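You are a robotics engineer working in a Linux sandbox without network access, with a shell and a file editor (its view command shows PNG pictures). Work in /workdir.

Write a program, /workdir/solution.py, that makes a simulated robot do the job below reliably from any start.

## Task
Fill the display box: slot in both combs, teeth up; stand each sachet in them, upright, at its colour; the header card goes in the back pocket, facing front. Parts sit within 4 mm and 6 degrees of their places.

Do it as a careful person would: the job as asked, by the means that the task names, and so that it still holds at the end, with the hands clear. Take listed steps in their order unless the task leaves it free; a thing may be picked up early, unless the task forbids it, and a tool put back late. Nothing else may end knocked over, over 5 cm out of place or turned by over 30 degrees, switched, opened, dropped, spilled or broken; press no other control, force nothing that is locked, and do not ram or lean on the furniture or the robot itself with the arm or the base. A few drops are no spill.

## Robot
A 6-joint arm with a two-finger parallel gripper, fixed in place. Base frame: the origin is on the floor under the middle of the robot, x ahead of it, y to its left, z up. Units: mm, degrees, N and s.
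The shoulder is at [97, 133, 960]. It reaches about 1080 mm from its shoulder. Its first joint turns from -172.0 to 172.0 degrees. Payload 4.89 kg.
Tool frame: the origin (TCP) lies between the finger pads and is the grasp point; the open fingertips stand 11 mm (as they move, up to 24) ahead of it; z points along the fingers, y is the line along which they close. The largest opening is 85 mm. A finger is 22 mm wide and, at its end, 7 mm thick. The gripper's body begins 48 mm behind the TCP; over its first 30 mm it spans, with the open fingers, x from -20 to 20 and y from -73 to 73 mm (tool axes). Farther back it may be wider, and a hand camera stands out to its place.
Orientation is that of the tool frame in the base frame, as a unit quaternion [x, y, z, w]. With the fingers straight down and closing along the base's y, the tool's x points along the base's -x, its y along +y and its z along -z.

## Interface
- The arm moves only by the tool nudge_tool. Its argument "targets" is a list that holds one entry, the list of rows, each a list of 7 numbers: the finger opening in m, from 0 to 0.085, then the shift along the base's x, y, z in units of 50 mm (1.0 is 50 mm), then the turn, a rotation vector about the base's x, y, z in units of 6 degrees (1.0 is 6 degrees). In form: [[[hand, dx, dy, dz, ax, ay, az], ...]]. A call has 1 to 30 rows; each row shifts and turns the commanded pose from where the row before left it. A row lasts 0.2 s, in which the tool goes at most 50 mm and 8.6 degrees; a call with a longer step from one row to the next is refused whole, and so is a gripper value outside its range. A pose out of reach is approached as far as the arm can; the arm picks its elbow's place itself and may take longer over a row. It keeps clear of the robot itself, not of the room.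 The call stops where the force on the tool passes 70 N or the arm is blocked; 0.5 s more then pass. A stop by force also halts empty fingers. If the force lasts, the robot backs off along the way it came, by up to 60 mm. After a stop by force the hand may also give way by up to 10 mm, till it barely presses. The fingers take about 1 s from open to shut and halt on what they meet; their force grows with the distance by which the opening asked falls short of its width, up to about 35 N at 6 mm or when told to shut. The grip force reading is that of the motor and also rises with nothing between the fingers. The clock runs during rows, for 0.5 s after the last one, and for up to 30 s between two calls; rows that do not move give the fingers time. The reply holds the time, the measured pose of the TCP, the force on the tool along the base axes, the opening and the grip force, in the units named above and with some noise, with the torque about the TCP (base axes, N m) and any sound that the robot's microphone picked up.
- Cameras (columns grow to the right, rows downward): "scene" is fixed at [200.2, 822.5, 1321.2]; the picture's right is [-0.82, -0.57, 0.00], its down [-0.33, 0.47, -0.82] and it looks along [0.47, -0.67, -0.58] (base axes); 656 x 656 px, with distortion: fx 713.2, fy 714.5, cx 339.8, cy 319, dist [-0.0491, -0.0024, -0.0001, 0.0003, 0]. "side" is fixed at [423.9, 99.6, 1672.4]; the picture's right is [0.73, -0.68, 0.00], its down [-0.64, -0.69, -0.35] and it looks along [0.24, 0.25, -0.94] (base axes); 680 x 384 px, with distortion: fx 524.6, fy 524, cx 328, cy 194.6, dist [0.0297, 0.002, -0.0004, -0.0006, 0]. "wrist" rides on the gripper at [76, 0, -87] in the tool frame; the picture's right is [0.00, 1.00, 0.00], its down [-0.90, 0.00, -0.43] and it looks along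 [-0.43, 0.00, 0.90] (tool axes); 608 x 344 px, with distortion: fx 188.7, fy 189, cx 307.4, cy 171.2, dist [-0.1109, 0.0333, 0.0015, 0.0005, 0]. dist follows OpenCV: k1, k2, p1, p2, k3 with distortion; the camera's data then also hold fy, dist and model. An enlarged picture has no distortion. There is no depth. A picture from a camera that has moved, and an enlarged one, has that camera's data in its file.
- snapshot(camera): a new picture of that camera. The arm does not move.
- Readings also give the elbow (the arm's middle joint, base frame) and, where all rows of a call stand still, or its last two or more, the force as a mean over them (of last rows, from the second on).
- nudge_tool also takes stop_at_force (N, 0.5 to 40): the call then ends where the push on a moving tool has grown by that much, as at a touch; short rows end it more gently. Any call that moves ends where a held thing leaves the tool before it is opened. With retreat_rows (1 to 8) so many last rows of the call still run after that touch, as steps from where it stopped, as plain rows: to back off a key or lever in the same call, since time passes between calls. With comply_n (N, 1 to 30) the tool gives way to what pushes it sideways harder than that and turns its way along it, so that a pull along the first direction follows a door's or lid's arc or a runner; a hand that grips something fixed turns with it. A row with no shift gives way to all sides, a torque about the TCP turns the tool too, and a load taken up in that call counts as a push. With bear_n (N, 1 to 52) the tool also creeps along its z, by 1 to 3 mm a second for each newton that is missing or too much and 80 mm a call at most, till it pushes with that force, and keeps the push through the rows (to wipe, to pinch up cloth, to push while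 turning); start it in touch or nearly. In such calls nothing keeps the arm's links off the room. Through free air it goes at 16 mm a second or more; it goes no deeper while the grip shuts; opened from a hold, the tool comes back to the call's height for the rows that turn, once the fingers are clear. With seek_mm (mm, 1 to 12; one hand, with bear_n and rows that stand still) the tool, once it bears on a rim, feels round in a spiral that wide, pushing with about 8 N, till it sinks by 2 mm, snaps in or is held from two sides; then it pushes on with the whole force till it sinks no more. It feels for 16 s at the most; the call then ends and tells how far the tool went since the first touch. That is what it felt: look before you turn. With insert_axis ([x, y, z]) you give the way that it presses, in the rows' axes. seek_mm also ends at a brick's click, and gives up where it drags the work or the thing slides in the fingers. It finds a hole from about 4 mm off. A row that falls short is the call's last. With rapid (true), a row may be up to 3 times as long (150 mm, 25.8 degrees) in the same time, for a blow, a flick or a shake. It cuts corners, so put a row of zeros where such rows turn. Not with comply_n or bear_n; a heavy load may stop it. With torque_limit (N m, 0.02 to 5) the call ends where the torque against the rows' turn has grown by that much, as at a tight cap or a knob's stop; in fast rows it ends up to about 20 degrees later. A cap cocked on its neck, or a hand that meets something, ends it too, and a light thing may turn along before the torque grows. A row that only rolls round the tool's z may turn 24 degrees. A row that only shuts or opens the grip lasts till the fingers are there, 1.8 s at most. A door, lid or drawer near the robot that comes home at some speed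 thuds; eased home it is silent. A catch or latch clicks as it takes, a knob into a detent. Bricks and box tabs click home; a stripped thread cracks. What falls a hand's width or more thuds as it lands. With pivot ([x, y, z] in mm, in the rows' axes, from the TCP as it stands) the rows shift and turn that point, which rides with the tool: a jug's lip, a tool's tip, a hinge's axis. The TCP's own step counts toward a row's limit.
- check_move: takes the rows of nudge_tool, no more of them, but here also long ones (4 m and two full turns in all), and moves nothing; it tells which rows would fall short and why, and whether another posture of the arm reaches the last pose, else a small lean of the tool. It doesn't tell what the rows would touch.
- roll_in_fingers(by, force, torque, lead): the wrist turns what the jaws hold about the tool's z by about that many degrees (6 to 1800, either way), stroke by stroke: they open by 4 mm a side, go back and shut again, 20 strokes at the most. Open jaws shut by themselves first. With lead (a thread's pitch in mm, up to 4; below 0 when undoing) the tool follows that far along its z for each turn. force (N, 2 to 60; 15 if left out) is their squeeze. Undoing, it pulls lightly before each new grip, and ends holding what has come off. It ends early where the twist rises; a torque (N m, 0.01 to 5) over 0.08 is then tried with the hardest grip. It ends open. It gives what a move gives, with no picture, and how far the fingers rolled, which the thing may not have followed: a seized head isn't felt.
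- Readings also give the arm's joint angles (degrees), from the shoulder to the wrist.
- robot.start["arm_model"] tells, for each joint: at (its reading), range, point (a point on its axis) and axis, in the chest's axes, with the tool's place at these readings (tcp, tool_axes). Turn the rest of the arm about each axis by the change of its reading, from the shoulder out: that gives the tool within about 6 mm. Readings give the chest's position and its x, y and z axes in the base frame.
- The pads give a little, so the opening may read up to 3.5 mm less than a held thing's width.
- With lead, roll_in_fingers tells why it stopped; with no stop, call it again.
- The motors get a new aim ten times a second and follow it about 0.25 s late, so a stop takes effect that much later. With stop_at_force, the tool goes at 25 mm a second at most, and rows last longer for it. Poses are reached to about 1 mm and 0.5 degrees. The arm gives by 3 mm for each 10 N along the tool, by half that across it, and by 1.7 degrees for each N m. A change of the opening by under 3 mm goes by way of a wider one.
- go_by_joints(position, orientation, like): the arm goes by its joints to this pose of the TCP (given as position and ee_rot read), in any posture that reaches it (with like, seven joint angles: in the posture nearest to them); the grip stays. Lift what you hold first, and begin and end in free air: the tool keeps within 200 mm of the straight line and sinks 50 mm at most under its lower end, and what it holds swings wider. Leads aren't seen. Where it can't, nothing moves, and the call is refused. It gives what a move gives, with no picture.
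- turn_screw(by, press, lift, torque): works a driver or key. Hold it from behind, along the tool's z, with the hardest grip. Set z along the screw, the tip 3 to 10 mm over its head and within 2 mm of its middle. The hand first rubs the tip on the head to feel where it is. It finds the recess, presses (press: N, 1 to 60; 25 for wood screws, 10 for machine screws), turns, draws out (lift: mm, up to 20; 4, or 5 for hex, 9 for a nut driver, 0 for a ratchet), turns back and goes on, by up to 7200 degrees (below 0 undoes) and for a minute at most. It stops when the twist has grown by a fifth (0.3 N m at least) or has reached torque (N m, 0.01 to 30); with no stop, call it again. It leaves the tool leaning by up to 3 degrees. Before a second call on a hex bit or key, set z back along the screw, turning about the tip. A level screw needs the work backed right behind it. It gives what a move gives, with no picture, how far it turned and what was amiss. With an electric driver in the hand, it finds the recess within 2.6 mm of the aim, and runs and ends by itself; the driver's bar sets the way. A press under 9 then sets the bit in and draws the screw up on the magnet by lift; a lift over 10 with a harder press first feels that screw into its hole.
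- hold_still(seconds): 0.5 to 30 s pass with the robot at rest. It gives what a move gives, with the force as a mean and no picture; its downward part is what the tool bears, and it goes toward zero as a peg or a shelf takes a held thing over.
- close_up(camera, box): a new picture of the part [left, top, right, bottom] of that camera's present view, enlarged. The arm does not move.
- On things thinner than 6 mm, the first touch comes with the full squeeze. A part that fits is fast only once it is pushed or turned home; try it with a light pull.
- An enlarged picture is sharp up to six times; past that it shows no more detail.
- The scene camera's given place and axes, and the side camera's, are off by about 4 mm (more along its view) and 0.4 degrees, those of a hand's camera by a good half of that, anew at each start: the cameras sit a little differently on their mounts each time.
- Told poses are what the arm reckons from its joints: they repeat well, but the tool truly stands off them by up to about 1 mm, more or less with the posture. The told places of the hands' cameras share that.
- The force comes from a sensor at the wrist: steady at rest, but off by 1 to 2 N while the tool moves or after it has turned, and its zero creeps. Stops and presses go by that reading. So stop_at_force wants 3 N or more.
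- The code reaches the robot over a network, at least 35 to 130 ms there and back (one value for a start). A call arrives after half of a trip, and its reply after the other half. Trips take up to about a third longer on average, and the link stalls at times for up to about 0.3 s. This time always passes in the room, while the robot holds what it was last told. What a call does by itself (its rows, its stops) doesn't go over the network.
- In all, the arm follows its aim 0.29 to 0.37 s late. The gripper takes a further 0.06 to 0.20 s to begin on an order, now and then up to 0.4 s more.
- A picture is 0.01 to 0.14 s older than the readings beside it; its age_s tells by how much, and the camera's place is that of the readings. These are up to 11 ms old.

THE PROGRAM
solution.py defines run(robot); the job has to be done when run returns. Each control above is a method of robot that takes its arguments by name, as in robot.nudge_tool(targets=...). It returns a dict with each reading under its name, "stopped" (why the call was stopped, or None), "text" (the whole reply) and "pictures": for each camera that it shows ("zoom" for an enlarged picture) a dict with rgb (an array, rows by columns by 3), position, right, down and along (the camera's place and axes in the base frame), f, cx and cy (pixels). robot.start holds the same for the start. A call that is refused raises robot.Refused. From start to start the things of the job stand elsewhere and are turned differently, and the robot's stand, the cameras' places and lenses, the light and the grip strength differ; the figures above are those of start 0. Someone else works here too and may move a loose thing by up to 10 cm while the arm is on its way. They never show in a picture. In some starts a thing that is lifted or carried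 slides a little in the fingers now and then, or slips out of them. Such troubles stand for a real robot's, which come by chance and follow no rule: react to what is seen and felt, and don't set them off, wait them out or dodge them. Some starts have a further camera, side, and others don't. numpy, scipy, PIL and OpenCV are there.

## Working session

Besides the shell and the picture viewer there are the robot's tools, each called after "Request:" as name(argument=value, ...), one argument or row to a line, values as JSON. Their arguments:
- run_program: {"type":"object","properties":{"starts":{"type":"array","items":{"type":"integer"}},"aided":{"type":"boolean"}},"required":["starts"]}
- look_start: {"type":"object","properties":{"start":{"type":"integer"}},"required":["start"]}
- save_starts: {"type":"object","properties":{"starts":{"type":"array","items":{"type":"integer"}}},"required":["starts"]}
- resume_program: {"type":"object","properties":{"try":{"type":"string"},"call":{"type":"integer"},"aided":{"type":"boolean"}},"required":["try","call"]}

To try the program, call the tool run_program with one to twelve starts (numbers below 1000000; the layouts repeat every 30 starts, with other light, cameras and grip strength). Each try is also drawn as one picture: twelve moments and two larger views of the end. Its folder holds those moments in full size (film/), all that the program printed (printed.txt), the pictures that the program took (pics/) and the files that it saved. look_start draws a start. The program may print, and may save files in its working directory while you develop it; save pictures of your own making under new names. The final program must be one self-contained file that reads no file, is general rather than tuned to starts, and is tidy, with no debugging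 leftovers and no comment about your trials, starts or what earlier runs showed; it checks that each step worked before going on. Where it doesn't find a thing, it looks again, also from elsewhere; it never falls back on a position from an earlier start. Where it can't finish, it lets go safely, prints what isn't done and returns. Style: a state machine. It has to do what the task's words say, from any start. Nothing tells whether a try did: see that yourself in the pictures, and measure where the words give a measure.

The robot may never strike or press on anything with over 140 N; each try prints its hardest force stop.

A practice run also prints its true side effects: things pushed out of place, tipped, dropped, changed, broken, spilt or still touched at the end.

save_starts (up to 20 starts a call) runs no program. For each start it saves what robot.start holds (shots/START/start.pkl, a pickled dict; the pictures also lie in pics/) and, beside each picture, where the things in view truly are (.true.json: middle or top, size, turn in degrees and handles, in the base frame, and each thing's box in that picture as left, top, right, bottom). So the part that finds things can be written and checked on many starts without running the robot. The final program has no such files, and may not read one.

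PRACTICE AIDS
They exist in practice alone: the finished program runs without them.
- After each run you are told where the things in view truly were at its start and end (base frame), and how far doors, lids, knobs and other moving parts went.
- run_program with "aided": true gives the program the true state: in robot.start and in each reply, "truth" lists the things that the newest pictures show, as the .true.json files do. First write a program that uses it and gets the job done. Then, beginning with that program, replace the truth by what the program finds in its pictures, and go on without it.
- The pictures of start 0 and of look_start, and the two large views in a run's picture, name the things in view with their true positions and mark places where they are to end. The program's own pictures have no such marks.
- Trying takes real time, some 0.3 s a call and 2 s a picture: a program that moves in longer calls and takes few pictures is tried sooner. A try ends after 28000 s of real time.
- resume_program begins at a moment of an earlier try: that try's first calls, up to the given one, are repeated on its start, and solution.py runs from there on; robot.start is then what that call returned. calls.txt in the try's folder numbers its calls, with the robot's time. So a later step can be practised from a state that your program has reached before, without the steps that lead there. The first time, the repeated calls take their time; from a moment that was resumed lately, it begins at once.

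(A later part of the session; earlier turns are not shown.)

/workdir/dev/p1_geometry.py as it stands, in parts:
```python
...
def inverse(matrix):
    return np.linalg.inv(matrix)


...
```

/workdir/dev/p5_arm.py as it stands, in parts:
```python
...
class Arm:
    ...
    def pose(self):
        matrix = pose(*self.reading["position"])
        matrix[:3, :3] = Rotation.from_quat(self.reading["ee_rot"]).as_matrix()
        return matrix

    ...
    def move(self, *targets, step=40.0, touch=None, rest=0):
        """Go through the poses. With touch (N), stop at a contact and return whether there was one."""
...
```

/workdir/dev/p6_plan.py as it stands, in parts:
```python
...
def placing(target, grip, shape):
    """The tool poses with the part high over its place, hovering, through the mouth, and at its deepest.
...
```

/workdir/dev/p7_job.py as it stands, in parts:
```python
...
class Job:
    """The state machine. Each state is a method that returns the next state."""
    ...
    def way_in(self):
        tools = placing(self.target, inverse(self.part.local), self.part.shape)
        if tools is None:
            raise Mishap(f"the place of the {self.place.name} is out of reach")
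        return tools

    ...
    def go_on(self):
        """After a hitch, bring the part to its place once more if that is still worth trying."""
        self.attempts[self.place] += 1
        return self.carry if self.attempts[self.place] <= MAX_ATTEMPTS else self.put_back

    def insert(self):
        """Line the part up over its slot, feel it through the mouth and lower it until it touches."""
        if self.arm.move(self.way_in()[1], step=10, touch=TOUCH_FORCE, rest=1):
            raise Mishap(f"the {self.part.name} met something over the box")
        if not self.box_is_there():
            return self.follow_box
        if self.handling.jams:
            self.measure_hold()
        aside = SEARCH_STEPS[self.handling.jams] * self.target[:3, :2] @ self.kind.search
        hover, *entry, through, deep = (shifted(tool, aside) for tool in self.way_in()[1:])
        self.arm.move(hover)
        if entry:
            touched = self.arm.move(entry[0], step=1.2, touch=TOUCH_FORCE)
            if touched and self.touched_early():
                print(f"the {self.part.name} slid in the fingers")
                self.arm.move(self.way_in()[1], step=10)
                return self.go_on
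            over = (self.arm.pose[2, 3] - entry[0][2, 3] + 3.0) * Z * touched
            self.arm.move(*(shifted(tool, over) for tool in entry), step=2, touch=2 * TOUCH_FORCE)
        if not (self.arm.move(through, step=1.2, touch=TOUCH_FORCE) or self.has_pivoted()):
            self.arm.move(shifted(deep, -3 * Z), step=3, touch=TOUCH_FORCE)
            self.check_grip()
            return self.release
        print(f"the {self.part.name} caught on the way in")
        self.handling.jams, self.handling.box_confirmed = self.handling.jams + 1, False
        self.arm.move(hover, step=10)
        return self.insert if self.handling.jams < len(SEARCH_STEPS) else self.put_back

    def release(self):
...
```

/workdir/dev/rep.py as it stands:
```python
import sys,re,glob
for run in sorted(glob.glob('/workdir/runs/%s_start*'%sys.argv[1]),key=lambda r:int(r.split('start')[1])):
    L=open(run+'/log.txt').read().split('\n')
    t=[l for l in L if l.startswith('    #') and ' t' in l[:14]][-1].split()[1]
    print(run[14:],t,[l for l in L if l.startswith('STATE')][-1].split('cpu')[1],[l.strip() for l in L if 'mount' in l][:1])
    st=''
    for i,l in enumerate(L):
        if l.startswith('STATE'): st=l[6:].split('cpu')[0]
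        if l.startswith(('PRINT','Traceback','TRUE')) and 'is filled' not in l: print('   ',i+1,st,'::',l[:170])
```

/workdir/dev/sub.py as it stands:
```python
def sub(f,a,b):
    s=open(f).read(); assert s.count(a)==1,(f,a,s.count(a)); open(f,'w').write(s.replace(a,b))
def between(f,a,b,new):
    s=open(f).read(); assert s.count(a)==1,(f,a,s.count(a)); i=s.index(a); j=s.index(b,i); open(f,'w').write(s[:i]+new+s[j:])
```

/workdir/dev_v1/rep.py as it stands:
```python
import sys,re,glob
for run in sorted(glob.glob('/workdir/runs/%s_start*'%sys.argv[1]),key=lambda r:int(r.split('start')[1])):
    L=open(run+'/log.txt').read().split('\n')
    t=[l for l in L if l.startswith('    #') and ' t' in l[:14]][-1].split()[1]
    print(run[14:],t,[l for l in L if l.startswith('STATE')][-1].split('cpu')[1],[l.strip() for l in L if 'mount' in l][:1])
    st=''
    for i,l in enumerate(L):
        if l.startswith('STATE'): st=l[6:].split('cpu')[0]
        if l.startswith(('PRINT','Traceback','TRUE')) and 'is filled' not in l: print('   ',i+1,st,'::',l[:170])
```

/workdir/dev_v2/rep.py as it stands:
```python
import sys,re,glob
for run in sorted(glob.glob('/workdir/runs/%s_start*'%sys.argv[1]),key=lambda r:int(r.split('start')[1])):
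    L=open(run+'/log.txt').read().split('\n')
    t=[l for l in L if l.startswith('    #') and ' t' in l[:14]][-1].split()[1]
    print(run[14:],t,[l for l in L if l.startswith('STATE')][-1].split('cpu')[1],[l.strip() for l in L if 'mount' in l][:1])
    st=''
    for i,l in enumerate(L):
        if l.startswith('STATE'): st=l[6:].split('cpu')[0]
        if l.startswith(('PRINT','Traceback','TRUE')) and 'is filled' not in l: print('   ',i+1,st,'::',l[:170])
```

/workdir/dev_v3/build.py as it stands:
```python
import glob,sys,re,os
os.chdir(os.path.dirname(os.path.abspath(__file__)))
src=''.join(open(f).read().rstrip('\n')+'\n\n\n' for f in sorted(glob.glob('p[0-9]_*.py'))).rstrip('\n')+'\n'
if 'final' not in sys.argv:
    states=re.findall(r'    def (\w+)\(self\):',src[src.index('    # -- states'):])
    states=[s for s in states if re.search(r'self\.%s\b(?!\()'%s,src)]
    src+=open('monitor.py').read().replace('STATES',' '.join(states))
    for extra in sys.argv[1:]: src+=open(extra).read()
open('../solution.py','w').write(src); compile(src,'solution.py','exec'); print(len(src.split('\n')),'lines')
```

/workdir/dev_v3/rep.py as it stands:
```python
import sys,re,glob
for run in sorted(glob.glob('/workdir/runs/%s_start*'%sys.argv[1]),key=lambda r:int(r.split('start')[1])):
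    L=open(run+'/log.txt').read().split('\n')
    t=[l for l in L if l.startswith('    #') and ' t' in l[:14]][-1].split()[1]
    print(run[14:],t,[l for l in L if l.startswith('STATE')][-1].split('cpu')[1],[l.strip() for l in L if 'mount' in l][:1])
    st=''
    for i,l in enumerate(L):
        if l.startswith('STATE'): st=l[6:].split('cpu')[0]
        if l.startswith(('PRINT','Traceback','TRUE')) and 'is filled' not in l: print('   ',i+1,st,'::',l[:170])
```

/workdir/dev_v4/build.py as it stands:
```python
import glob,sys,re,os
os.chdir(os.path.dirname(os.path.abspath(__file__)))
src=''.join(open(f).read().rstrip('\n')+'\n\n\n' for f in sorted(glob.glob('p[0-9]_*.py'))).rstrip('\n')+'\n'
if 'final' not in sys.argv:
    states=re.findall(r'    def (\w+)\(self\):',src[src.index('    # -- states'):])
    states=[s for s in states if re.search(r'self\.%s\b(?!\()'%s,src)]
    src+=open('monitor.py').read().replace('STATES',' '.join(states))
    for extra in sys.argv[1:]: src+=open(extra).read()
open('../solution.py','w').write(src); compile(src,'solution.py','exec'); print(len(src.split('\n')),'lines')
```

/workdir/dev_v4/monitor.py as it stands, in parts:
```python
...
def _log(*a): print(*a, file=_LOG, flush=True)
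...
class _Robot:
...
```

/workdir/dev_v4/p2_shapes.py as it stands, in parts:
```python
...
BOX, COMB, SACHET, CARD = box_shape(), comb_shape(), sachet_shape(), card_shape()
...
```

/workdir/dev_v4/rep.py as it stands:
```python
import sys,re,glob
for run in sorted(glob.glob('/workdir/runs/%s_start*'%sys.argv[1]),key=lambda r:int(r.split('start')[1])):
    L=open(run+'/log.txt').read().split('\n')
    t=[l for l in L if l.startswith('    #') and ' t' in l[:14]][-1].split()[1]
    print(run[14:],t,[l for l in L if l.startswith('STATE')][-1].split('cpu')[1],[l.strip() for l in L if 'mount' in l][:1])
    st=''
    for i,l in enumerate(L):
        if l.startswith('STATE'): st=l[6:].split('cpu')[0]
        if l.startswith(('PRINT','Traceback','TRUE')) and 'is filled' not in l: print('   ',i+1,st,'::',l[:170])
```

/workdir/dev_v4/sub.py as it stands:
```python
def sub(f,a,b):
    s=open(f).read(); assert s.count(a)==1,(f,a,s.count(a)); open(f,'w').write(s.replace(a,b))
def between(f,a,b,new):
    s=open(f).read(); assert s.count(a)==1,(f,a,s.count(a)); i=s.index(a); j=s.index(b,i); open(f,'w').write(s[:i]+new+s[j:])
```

Request:
run_program(
  starts=[101,131,108,103,106,112,109,105],
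  aided=true,
)

```text
start 101: the program ran to its end; ended at 172 s after 82 calls; force stops 0; side effects: none; picture: runs/025_start101/film.png
truly, at the start (base frame, mm): display box middle [789.0, 505.0, 748.0], turned -43.0 degrees; card comb middle [684.0, 357.0, 745.0], turned -39.0 degrees; card comb middle [707.0, 386.0, 745.0], turned -39.0 degrees; mint sachet middle [820.0, 284.0, 764.0], turned 35.0 degrees; mint sachet middle [540.0, 610.0, 764.0], turned 42.0 degrees; mint sachet middle [874.0, 208.0, 764.0], turned 35.0 degrees; chamomile sachet middle [582.0, 564.0, 764.0], turned 42.0 degrees; chamomile sachet middle [856.0, 234.0, 764.0], turned 35.0 degrees; chamomile sachet middle [519.0, 633.0, 764.0], turned 42.0 degrees; hibiscus sachet middle [838.0, 259.0, 764.0], turned 35.0 degrees; hibiscus sachet middle [561.0, 587.0, 764.0], turned 42.0 degrees; hibiscus sachet middle [602.0, 541.0, 764.0], turned 42.0 degrees; header card middle [649.0, 693.0, 791.0], turned -39.0 degrees; comb rack middle [696.0, 372.0, 728.0], turned 51.0 degrees; sachet rack middle [561.0, 587.0, 734.0], turned -48.0 degrees
truly, at the end (base frame, mm): display box middle [785.0, 504.0, 748.0], turned -43.0 degrees; card comb middle [684.0, 357.0, 745.0], turned -39.0 degrees; card comb middle [707.0, 386.0, 745.0], turned -39.0 degrees; mint sachet middle [820.0, 284.0, 764.0], turned 35.0 degrees; mint sachet middle [540.0, 610.0, 764.0], turned 42.0 degrees; mint sachet middle [874.0, 208.0, 764.0], turned 35.0 degrees; chamomile sachet middle [582.0, 564.0, 764.0], turned 42.0 degrees; chamomile sachet middle [856.0, 234.0, 764.0], turned 35.0 degrees; chamomile sachet middle [519.0, 633.0, 764.0], turned 42.0 degrees; hibiscus sachet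 middle [838.0, 259.0, 764.0], turned 35.0 degrees; hibiscus sachet middle [561.0, 587.0, 764.0], turned 42.0 degrees; hibiscus sachet middle [602.0, 541.0, 764.0], turned 42.0 degrees; header card middle [825.0, 548.0, 791.0], turned -43.0 degrees; comb rack middle [696.0, 372.0, 728.0], turned 51.0 degrees; sachet rack middle [847.0, 246.0, 734.0], turned -55.0 degrees; crimping iron cord middle [879.0, 681.0, 729.0]

start 131: the program ran to its end; ended at 149 s after 77 calls; force stops 0; side effects: none; picture: runs/025_start131/film.png
truly, at the start (base frame, mm): display box middle [789.0, 505.0, 748.0], turned -43.0 degrees; card comb middle [684.0, 358.0, 745.0], turned -39.0 degrees; card comb middle [707.0, 386.0, 745.0], turned -39.0 degrees; mint sachet middle [820.0, 285.0, 764.0], turned 35.0 degrees; mint sachet middle [540.0, 610.0, 764.0], turned 42.0 degrees; mint sachet middle [874.0, 209.0, 764.0], turned 35.0 degrees; chamomile sachet middle [581.0, 564.0, 764.0], turned 42.0 degrees; chamomile sachet middle [856.0, 234.0, 764.0], turned 35.0 degrees; chamomile sachet middle [519.0, 633.0, 764.0], turned 42.0 degrees; hibiscus sachet middle [838.0, 259.0, 764.0], turned 35.0 degrees; hibiscus sachet middle [561.0, 587.0, 764.0], turned 42.0 degrees; hibiscus sachet middle [602.0, 541.0, 764.0], turned 42.0 degrees; header card middle [649.0, 693.0, 791.0], turned -39.0 degrees; sachet rack middle [561.0, 587.0, 734.0], turned -48.0 degrees; card rack middle [648.0, 692.0, 733.0], turned 51.0 degrees; comb rack middle [695.0, 372.0, 728.0], turned 51.0 degrees
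truly, at the end (base frame, mm): display box middle [784.0, 508.0, 748.0], turned -43.0 degrees; card comb middle [684.0, 358.0, 745.0], turned -39.0 degrees; card comb middle [707.0, 386.0, 745.0], turned -39.0 degrees; mint sachet middle [820.0, 285.0, 764.0], turned 35.0 degrees; mint sachet middle [540.0, 610.0, 764.0], turned 42.0 degrees; mint sachet middle [874.0, 209.0, 764.0], turned 35.0 degrees; chamomile sachet middle [581.0, 564.0, 764.0], turned 42.0 degrees; chamomile sachet middle [856.0, 234.0, 764.0], turned 35.0 degrees; chamomile sachet middle [519.0, 633.0, 764.0], turned 42.0 degrees; hibiscus sachet middle [838.0, 259.0, 764.0], turned 35.0 degrees; hibiscus sachet middle [561.0, 587.0, 764.0], turned 42.0 degrees; hibiscus sachet middle [602.0, 541.0, 764.0], turned 42.0 degrees; header card middle [827.0, 554.0, 791.0], turned -43.0 degrees; comb rack middle [695.0, 372.0, 728.0], turned 51.0 degrees; sachet rack middle [847.0, 247.0, 734.0], turned -55.0 degrees; crimping iron cord middle [878.0, 681.0, 729.0]

start 108: the program ran to its end; ended at 97 s after 57 calls; force stops 0; side effects: none; picture: runs/025_start108/film.png
truly, at the start (base frame, mm): display box middle [799.0, 488.0, 748.0], turned -45.0 degrees; card comb middle [697.0, 371.0, 745.0], turned -34.0 degrees; card comb middle [718.0, 401.0, 745.0], turned -34.0 degrees; mint sachet middle [851.0, 299.0, 764.0], turned 52.0 degrees; mint sachet middle [541.0, 646.0, 764.0], turned 36.0 degrees; mint sachet middle [925.0, 242.0, 764.0], turned 52.0 degrees; chamomile sachet middle [578.0, 596.0, 764.0], turned 36.0 degrees; chamomile sachet middle [900.0, 261.0, 764.0], turned 52.0 degrees; chamomile sachet middle [523.0, 672.0, 764.0], turned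 36.0 degrees; hibiscus sachet middle [876.0, 280.0, 764.0], turned 52.0 degrees; hibiscus sachet middle [560.0, 621.0, 764.0], turned 36.0 degrees; hibiscus sachet middle [596.0, 571.0, 764.0], turned 36.0 degrees; header card middle [687.0, 681.0, 791.0], turned -50.0 degrees; comb rack middle [707.0, 386.0, 728.0], turned 56.0 degrees
truly, at the end (base frame, mm): display box middle [799.0, 488.0, 748.0], turned -45.0 degrees; card comb middle [697.0, 371.0, 745.0], turned -34.0 degrees; card comb middle [718.0, 401.0, 745.0], turned -34.0 degrees; mint sachet middle [851.0, 299.0, 764.0], turned 52.0 degrees; mint sachet middle [541.0, 646.0, 764.0], turned 36.0 degrees; mint sachet middle [925.0, 242.0, 764.0], turned 52.0 degrees; chamomile sachet middle [578.0, 596.0, 764.0], turned 36.0 degrees; chamomile sachet middle [900.0, 261.0, 764.0], turned 52.0 degrees; chamomile sachet middle [523.0, 672.0, 764.0], turned 36.0 degrees; hibiscus sachet middle [876.0, 280.0, 764.0], turned 52.0 degrees; hibiscus sachet middle [560.0, 621.0, 764.0], turned 36.0 degrees; hibiscus sachet middle [596.0, 571.0, 764.0], turned 36.0 degrees; header card middle [687.0, 680.0, 791.0], turned -50.0 degrees; comb rack middle [707.0, 386.0, 728.0], turned 56.0 degrees; sachet rack middle [888.0, 271.0, 734.0], turned -38.0 degrees; crimping iron plug middle [1100.0, 456.0, 764.0], turned -135.0 degrees

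start 103: the program ran to its end; ended at 111 s after 56 calls; force stops 0; side effects: none; picture: runs/025_start103/film.png
truly, at the start (base frame, mm): display box middle [919.0, 387.0, 748.0], turned -38.0 degrees; card comb middle [723.0, 321.0, 745.0], turned -58.0 degrees; card comb middle [754.0, 340.0, 745.0], turned -58.0 degrees; mint sachet middle [871.0, 198.0, 764.0], turned 50.0 degrees; mint sachet middle [616.0, 547.0, 764.0], turned 58.0 degrees; mint sachet middle [942.0, 138.0, 764.0], turned 50.0 degrees; chamomile sachet middle [669.0, 514.0, 764.0], turned 58.0 degrees; chamomile sachet middle [918.0, 158.0, 764.0], turned 50.0 degrees; chamomile sachet middle [590.0, 563.0, 764.0], turned 58.0 degrees; hibiscus sachet middle [894.0, 178.0, 764.0], turned 50.0 degrees; hibiscus sachet middle [643.0, 530.0, 764.0], turned 58.0 degrees; hibiscus sachet middle [695.0, 497.0, 764.0], turned 58.0 degrees; header card middle [722.0, 619.0, 791.0], turned -43.0 degrees; comb rack middle [739.0, 331.0, 728.0], turned 32.0 degrees; sachet rack middle [643.0, 530.0, 734.0], turned -32.0 degrees
truly, at the end (base frame, mm): display box middle [918.0, 389.0, 748.0], turned -38.0 degrees; card comb middle [723.0, 321.0, 745.0], turned -58.0 degrees; card comb middle [754.0, 340.0, 745.0], turned -58.0 degrees; mint sachet middle [871.0, 198.0, 764.0], turned 50.0 degrees; mint sachet middle [616.0, 547.0, 764.0], turned 58.0 degrees; mint sachet middle [942.0, 138.0, 764.0], turned 50.0 degrees; chamomile sachet middle [669.0, 514.0, 764.0], turned 58.0 degrees; chamomile sachet middle [918.0, 158.0, 764.0], turned 50.0 degrees; chamomile sachet middle [590.0, 563.0, 764.0], turned 58.0 degrees; hibiscus sachet middle [894.0, 178.0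, 764.0], turned 50.0 degrees; hibiscus sachet middle [643.0, 530.0, 764.0], turned 58.0 degrees; hibiscus sachet middle [695.0, 497.0, 764.0], turned 58.0 degrees; header card middle [954.0, 436.0, 791.0], turned -38.0 degrees; sachet rack middle [906.0, 168.0, 734.0], turned -40.0 degrees; comb rack middle [739.0, 331.0, 728.0], turned 32.0 degrees; crimping iron plug middle [1170.0, 385.0, 764.0], turned -135.0 degrees

start 106: the program ran to its end; ended at 103 s after 54 calls; force stops 0; side effects: none; picture: runs/025_start106/film.png
truly, at the start (base frame, mm): display box middle [781.0, 460.0, 748.0], turned 148.0 degrees; card comb middle [670.0, 349.0, 745.0], turned -42.0 degrees; card comb middle [694.0, 376.0, 745.0], turned -42.0 degrees; mint sachet middle [857.0, 314.0, 764.0], turned 35.0 degrees; mint sachet middle [493.0, 595.0, 764.0], turned 48.0 degrees; mint sachet middle [910.0, 238.0, 764.0], turned 35.0 degrees; chamomile sachet middle [539.0, 553.0, 764.0], turned 48.0 degrees; chamomile sachet middle [892.0, 264.0, 764.0], turned 35.0 degrees; chamomile sachet middle [470.0, 616.0, 764.0], turned 48.0 degrees; hibiscus sachet middle [874.0, 289.0, 764.0], turned 35.0 degrees; hibiscus sachet middle [516.0, 574.0, 764.0], turned 48.0 degrees; hibiscus sachet middle [562.0, 533.0, 764.0], turned 48.0 degrees; header card middle [627.0, 606.0, 791.0], turned -40.0 degrees; comb rack middle [682.0, 362.0, 728.0], turned 48.0 degrees; sachet rack middle [883.0, 276.0, 734.0], turned -55.0 degrees
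truly, at the end (base frame, mm): display box middle [779.0, 461.0, 748.0], turned 147.0 degrees; card comb middle [670.0, 349.0, 745.0], turned -42.0 degrees; card comb middle [694.0, 376.0, 745.0], turned -42.0 degrees; mint sachet middle [857.0, 314.0, 764.0], turned 35.0 degrees; mint sachet middle [493.0, 595.0, 764.0], turned 48.0 degrees; mint sachet middle [910.0, 238.0, 764.0], turned 35.0 degrees; chamomile sachet middle [539.0, 553.0, 764.0], turned 48.0 degrees; chamomile sachet middle [892.0, 264.0, 764.0], turned 35.0 degrees; chamomile sachet middle [470.0, 616.0, 764.0], turned 48.0 degrees; hibiscus sachet middle [874.0, 289.0, 764.0], turned 35.0 degrees; hibiscus sachet middle [516.0, 574.0, 764.0], turned 48.0 degrees; hibiscus sachet middle [562.0, 533.0, 764.0], turned 48.0 degrees; header card middle [745.0, 410.0, 791.0], turned 148.0 degrees; sachet rack middle [883.0, 276.0, 734.0], turned -55.0 degrees; comb rack middle [682.0, 362.0, 728.0], turned 48.0 degrees; crimping iron plug middle [1064.0, 421.0, 764.0], turned -135.0 degrees

start 112: the program ran to its end; ended at 109 s after 56 calls; force stops 0; side effects: none; picture: runs/025_start112/film.png
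truly, at the start (base frame, mm): display box middle [829.0, 400.0, 748.0], turned -45.0 degrees; card comb middle [712.0, 287.0, 745.0], turned -62.0 degrees; card comb middle [744.0, 304.0, 745.0], turned -62.0 degrees; mint sachet middle [913.0, 244.0, 764.0], turned 64.0 degrees; mint sachet middle [571.0, 468.0, 764.0], turned 34.0 degrees; mint sachet middle [997.0, 202.0, 764.0], turned 64.0 degrees; chamomile sachet middle [606.0, 417.0, 764.0], turned 34.0 degrees; chamomile sachet middle [969.0, 216.0, 764.0], turned 64.0 degrees; chamomile sachet middle [554.0, 494.0, 764.0], turned 34.0 degrees; hibiscus sachet middle [941.0, 230.0, 764.0], turned 64.0 degrees; hibiscus sachet middle [589.0, 443.0, 764.0], turned 34.0 degrees; hibiscus sachet middle [624.0, 391.0, 764.0], turned 34.0 degrees; header card middle [679.0, 554.0, 791.0], turned -38.0 degrees; sachet rack middle [589.0, 443.0, 734.0], turned -56.0 degrees
truly, at the end (base frame, mm): display box middle [827.0, 401.0, 748.0], turned -45.0 degrees; card comb middle [712.0, 287.0, 745.0], turned -62.0 degrees; card comb middle [744.0, 304.0, 745.0], turned -62.0 degrees; mint sachet middle [913.0, 244.0, 764.0], turned 64.0 degrees; mint sachet middle [571.0, 468.0, 764.0], turned 34.0 degrees; mint sachet middle [997.0, 202.0, 764.0], turned 64.0 degrees; chamomile sachet middle [606.0, 417.0, 764.0], turned 34.0 degrees; chamomile sachet middle [969.0, 216.0, 764.0], turned 64.0 degrees; chamomile sachet middle [554.0, 494.0, 764.0], turned 34.0 degrees; hibiscus sachet middle [941.0, 230.0, 764.0], turned 64.0 degrees; hibiscus sachet middle [589.0, 443.0, 764.0], turned 34.0 degrees; hibiscus sachet middle [624.0, 391.0, 764.0], turned 34.0 degrees; header card middle [870.0, 445.0, 791.0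], turned -45.0 degrees; sachet rack middle [955.0, 223.0, 734.0], turned -26.0 degrees; comb rack middle [728.0, 295.0, 728.0], turned 28.0 degrees; crimping iron plug middle [1135.0, 350.0, 764.0], turned -135.0 degrees

start 109: the program ran to its end; ended at 105 s after 56 calls; force stops 0; side effects: none; picture: runs/025_start109/film.png
truly, at the start (base frame, mm): display box middle [748.0, 440.0, 748.0], turned -40.0 degrees; card comb middle [584.0, 370.0, 745.0], turned -44.0 degrees; card comb middle [609.0, 396.0, 745.0], turned -44.0 degrees; mint sachet middle [874.0, 341.0, 764.0], turned 19.0 degrees; mint sachet middle [530.0, 620.0, 764.0], turned 28.0 degrees; mint sachet middle [904.0, 253.0, 764.0], turned 19.0 degrees; chamomile sachet middle [560.0, 565.0, 764.0], turned 28.0 degrees; chamomile sachet middle [894.0, 282.0, 764.0], turned 19.0 degrees; chamomile sachet middle [516.0, 647.0, 764.0], turned 28.0 degrees; hibiscus sachet middle [884.0, 311.0, 764.0], turned 19.0 degrees; hibiscus sachet middle [545.0, 593.0, 764.0], turned 28.0 degrees; hibiscus sachet middle [574.0, 538.0, 764.0], turned 28.0 degrees; header card middle [651.0, 648.0, 791.0], turned -40.0 degrees; comb rack middle [597.0, 383.0, 728.0], turned 46.0 degrees
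truly, at the end (base frame, mm): display box middle [747.0, 441.0, 748.0], turned -40.0 degrees; card comb middle [584.0, 370.0, 745.0], turned -44.0 degrees; card comb middle [609.0, 396.0, 745.0], turned -44.0 degrees; mint sachet middle [874.0, 341.0, 764.0], turned 19.0 degrees; mint sachet middle [530.0, 620.0, 764.0], turned 28.0 degrees; mint sachet middle [904.0, 253.0, 764.0], turned 19.0 degrees; chamomile sachet middle [560.0, 565.0, 764.0], turned 28.0 degrees; chamomile sachet middle [894.0, 282.0, 764.0], turned 19.0 degrees; chamomile sachet middle [516.0, 647.0, 764.0], turned 28.0 degrees; hibiscus sachet middle [884.0, 311.0, 764.0], turned 19.0 degrees; hibiscus sachet middle [545.0, 593.0, 764.0], turned 28.0 degrees; hibiscus sachet middle [574.0, 538.0, 764.0], turned 28.0 degrees; header card middle [787.0, 490.0, 791.0], turned -40.0 degrees; comb rack middle [597.0, 383.0, 728.0], turned 46.0 degrees; sachet rack middle [889.0, 297.0, 734.0], turned -71.0 degrees; crimping iron cord middle [843.0, 645.0, 729.0]

start 105: the program ran to its end; ended at 105 s after 54 calls; force stops 0; side effects: none; picture: runs/025_start105/film.png
truly, at the start (base frame, mm): display box middle [835.0, 384.0, 748.0], turned -38.0 degrees; card comb middle [727.0, 245.0, 745.0], turned -39.0 degrees; card comb middle [750.0, 273.0, 745.0], turned -39.0 degrees; mint sachet middle [861.0, 171.0, 764.0], turned 48.0 degrees; mint sachet middle [592.0, 491.0, 764.0], turned 75.0 degrees; mint sachet middle [930.0, 109.0, 764.0], turned 48.0 degrees; chamomile sachet middle [652.0, 475.0, 764.0], turned 75.0 degrees; chamomile sachet middle [907.0, 130.0, 764.0], turned 48.0 degrees; chamomile sachet middle [562.0, 499.0, 764.0], turned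 75.0 degrees; hibiscus sachet middle [884.0, 150.0, 764.0], turned 48.0 degrees; hibiscus sachet middle [622.0, 483.0, 764.0], turned 75.0 degrees; hibiscus sachet middle [682.0, 467.0, 764.0], turned 75.0 degrees; header card middle [706.0, 582.0, 791.0], turned -53.0 degrees; sachet rack middle [622.0, 483.0, 734.0], turned -15.0 degrees
truly, at the end (base frame, mm): display box middle [834.0, 386.0, 748.0], turned -37.0 degrees; card comb middle [727.0, 245.0, 745.0], turned -39.0 degrees; card comb middle [750.0, 273.0, 745.0], turned -39.0 degrees; mint sachet middle [861.0, 171.0, 764.0], turned 48.0 degrees; mint sachet middle [592.0, 491.0, 764.0], turned 75.0 degrees; mint sachet middle [930.0, 109.0, 764.0], turned 48.0 degrees; chamomile sachet middle [652.0, 475.0, 764.0], turned 75.0 degrees; chamomile sachet middle [907.0, 130.0, 764.0], turned 48.0 degrees; chamomile sachet middle [562.0, 499.0, 764.0], turned 75.0 degrees; hibiscus sachet middle [884.0, 150.0, 764.0], turned 48.0 degrees; hibiscus sachet middle [622.0, 483.0, 764.0], turned 75.0 degrees; hibiscus sachet middle [682.0, 467.0, 764.0], turned 75.0 degrees; header card middle [870.0, 434.0, 791.0], turned -38.0 degrees; comb rack middle [738.0, 259.0, 728.0], turned 51.0 degrees; sachet rack middle [896.0, 140.0, 734.0], turned -42.0 degrees; crimping iron plug middle [1135.0, 350.0, 764.0], turned -135.0 degrees
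```

```bash
cd /workdir/dev; python3 rep.py 025 | cut -c1-190 | uniq -f2 -c; grep -A45 "PRINT injected" ../runs/025_start108/log.txt | cut -c1-210 | grep -v miss | head -40
```

```text
      1 025_start101 t171  15 ['mount [-0.58, -0.43, 2.57, -0.01, -0.06, 0.07]']
      1     76 grasp header card | header card  :: PRINT injected 14
      1     99 insert header card | header card  :: PRINT the header card slid in the fingers
      3     119 insert header card | header card  :: PRINT the header card caught on the way in
      1     194 report header card | header card  :: TRUE ok [2.2 2. ] []
      1 025_start103 t110  16 ['mount [0.54, 0.36, 3.34, 0.2, -0.16, 0.14]']
      1     93 grasp header card | header card  :: PRINT injected 11
      1     151 report header card | header card  :: TRUE ok [2.4 2. ] []
      1 025_start105 t104  13 ['mount [1.03, 1.7, -1.54, 0.04, 0.01, -0.07]']
      1     77 grasp header card | header card  :: PRINT injected 15
      1     134 report header card | header card  :: TRUE ok [1.6 1.4] []
      1 025_start106 t103  13 ['mount [1.41, 0.76, 3.6, 0.13, -0.11, -0.06]']
      1     88 grasp header card | header card  :: PRINT injected 22
      1     145 report header card | header card  :: TRUE ok [0.9 1. ] []
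      1 025_start108 t97  14 ['mount [1.19, 0.19, 0.66, 0.16, 0.27, 0.2]']
      1     76 grasp header card | header card  :: PRINT injected 20
      1     99 insert header card | header card  :: PRINT the header card slid in the fingers
      1     100 insert header card | header card  :: PRINT insert: the place of the header card is out of reach
      5     106 carry header card | header card  :: PRINT carry: the place of the header card is out of reach
      1     158 report header card | header card  :: PRINT Not done: header card
      1     162 report header card | header card  :: TRUE BAD [215.    5.4] ['header card [-215.    -4.9   -0.5] 2/-5']
      1 025_start109 t104  12 ['mount [0.28, 0.78, 2.88, 0.18, -0.15, 0.23]']
      1     75 grasp header card | header card  :: PRINT injected 14
      1     138 report header card | header card  :: TRUE ok [2. 2.] []
      1 025_start112 t108  15 ['mount [-0.77, 2.51, 2.6, 0.17, -0.13, 0.02]']
      1     85 grasp header card | header card  :: PRINT injected 24
      1     142 report header card | header card  :: TRUE ok [0.9 0. ] []
      1 025_start131 t149  14 ['mount [-0.8, -0.92, 0.91, -0.06, -0.0, 0.03]']
      1     77 grasp header card | header card  :: PRINT injected 23
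      2     104 insert header card | header card  :: PRINT the header card caught on the way in
      1     130 insert header card | header card  :: PRINT the header card slid in the fingers
      1     183 report header card | header card  :: TRUE ok [1.6 1. ] []
PRINT injected 20
    #28 t58 n3 d[0. 0. 0.] -> [679.0, 675.0, 847.8] F[-0.2, -0.4, -0.9] T[0.04, -0.05, 0.02] w10.0 q7 -87 
    #29 t59 n3 d[-1.2 -1.  19.9] -> [678.0, 673.9, 867.6] F[0.3, -0.1, 0.2] T[0.02, 0.06, -0.01] w10.0 q7 -87 
    #30 t61 n3 d[0. 0. 0.] -> [677.0, 673.9, 867.4] F[0.1, 0.3, -0.9] T[-0.07, 0.0, -0.02] w2.7 q7 -87 
STATE lift header card | header card cpu 13
    #31 t62 n3 d[-2.8 -2.1 29.6] -> [674.8, 671.6, 896.9] F[0.2, 0.2, -0.4] T[-0.03, 0.03, -0.02] w2.7 q7 -87 
    #32 t63 n2 d[-1.7 -1.3 27.8] -> [673.0, 670.8, 924.9] F[0.7, -0.6, -1.4] T[0.05, 0.06, 0.0] w2.7 q7 -87 
STATE carry header card | header card cpu 13
    #33 t66 n9 d[ 155.  -152.3   48.4] -> [827.8, 518.1, 973.1] F[-0.2, 0.0, -0.4] T[-0.01, -0.03, -0.01] w2.7 q7 -106 
    #34 shot 12 f 360
  fit display box v1 agree 1.00 colour 1.00 moved [ 0.4  0.4 -0.1  0.  -0.  -0.1] err [0.1 0.2 0.1] yaw -0.0 tilt 0/0.0
STATE insert header card | header card cpu 13
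    #35 t68 n5 d[ -4.9  11.9 -31.2] -> [823.0, 530.2, 942.9] F[0.2, -0.6, -0.1] T[0.08, 0.03, 0.03] w2.7 q7 -104 
    #36 shot 13 f 336
  fit display box v1 agree 0.86 colour 1.00 moved [-0.2 -0.1  0.   0.   0.  -0. ] err [-0.1  0.1  0.1] yaw -0.0 tilt 0/0.0
    #37 t69 n1 d[-0.2 -0.  -0.2] -> [822.9, 530.2, 941.7] F[-0.2, -0.3, 0.2] T[0.05, -0.01, 0.02] w2.7 q7 -104 
    #38 t73 n30 d[  1.6   1.6 -35.2] -> [824.2, 531.8, 926.8] F[0.5, -0.3, 0.3] T[0.03, 0.05, 0.0] w2.7 q7 -104 stopped in row 17: the force on the tool changed by as much as was asked; the commanded pose now l
PRINT the header card slid in the fingers
PRINT insert: the place of the header card is out of reach
STATE recover header card | header card cpu 13
    #39 t74 n1 d[-0.6 -0.4 -0. ] -> [823.0, 530.5, 926.8] F[0.0, -0.6, 0.1] T[0.1, 0.06, 0.03] w2.7 q7 -104 
STATE go_on header card | header card cpu 13
STATE carry header card | header card cpu 13
PRINT carry: the place of the header card is out of reach
STATE recover header card | header card cpu 13
    #40 t75 n1 d[-0.5 -0.7  0. ] -> [823.0, 530.6, 926.8] F[0.2, -0.9, 0.3] T[0.1, 0.02, 0.03] w2.7 q7 -104 
STATE go_on header card | header card cpu 13
STATE carry header card | header card cpu 13
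PRINT carry: the place of the header card is out of reach
STATE recover header card | header card cpu 13
    #41 t76 n1 d[0.  0.1 0. ] -> [823.0, 530.6, 926.8] F[0.1, -0.4, 0.5] T[0.05, 0.02, 0.01] w2.7 q7 -104 
STATE go_on header card | header card cpu 13
STATE carry header card | header card cpu 13
PRINT carry: the place of the header card is out of reach
STATE recover header card | header card cpu 13
    #42 t76 n1 d[0. 0. 0.] -> [823.0, 530.7, 926.8] F[0.2, -0.5, 0.2] T[0.06, 0.04, 0.01] w2.7 q7 -104 
```

```bash
cd /workdir/dev; python3 - <<'E'
from sub import *
f='p7_job.py'
sub(f,'''                self.arm.move(self.way_in()[1], step=10)
                return self.go_on
''','''                self.arm.move(hover, step=10)
                return self.put_back
''')
sub(f,'''        return self.carry if self.attempts[self.place] <= MAX_ATTEMPTS else self.put_back
''','''        in_reach = placing(self.target, inverse(self.part.local), self.part.shape)
        return self.carry if in_reach and self.attempts[self.place] <= MAX_ATTEMPTS else self.put_back
''')
E
cat > x_drop.py <<'E'

# ---- experiment: let sachets fall on their way
DROP_AT = (0, 2, 4, 6, 8)
_dropped, _carries, _armed = set(), [0], [None]
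_carry0 = Job.carry
def _carry(self):
    if self.part.shape is SACHET and self.place not in _dropped:
        _dropped.add(self.place); _carries[0] += 1
        if _carries[0] - 1 in DROP_AT:
            _armed[0] = np.random.default_rng(int(abs(self.box.pose[0, 3]) * 1000) + _carries[0]).uniform(0.0, 0.85)
    return _carry0(self)
_carry.__name__ = "carry"; Job.carry = _carry
_get0 = _Robot.__getattr__
def _get(s, name):
    call = _get0(s, name)
    def wrapped_call(**k):
        if name == "nudge_tool" and _armed[0] is not None:
            rows = np.array(k["targets"][0]); at = int(_armed[0] * len(rows)); _armed[0] = None
            rows[at:, 0] = 0.010; _log("PRINT dropped at row", at, "of", len(rows))
            call(targets=[rows[:at + 3].tolist()])
            out = dict(call(targets=[[[0.0] + [0.0] * 6] * 3])); out["stopped"] = "the held thing left the tool"
            seen = {}
            for cam in ("scene", "wrist"):
                for t in s.r.snapshot(camera=cam)["truth"]:
                    if t["name"].endswith(" sachet") and (t.get("tilt", 9) > 6 or min(abs(t["centre"][2] - 764), abs(t["centre"][2] - 776)) > 1): seen[tuple(t["centre"])] = t
            for t in seen.values(): _log("FALLEN", {k: v for k, v in t.items() if k != "box"})
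            return out
        return call(**k)
    return wrapped_call
_Robot.__getattr__ = _get
E
cat > x_quick.py <<'E'

MAX_ATTEMPTS = 2
_places_in = places_in
def places_in(box): return _places_in(box)[:-1]
E
python3 build.py x_drop.py x_quick.py
```

```text
1580 lines
```

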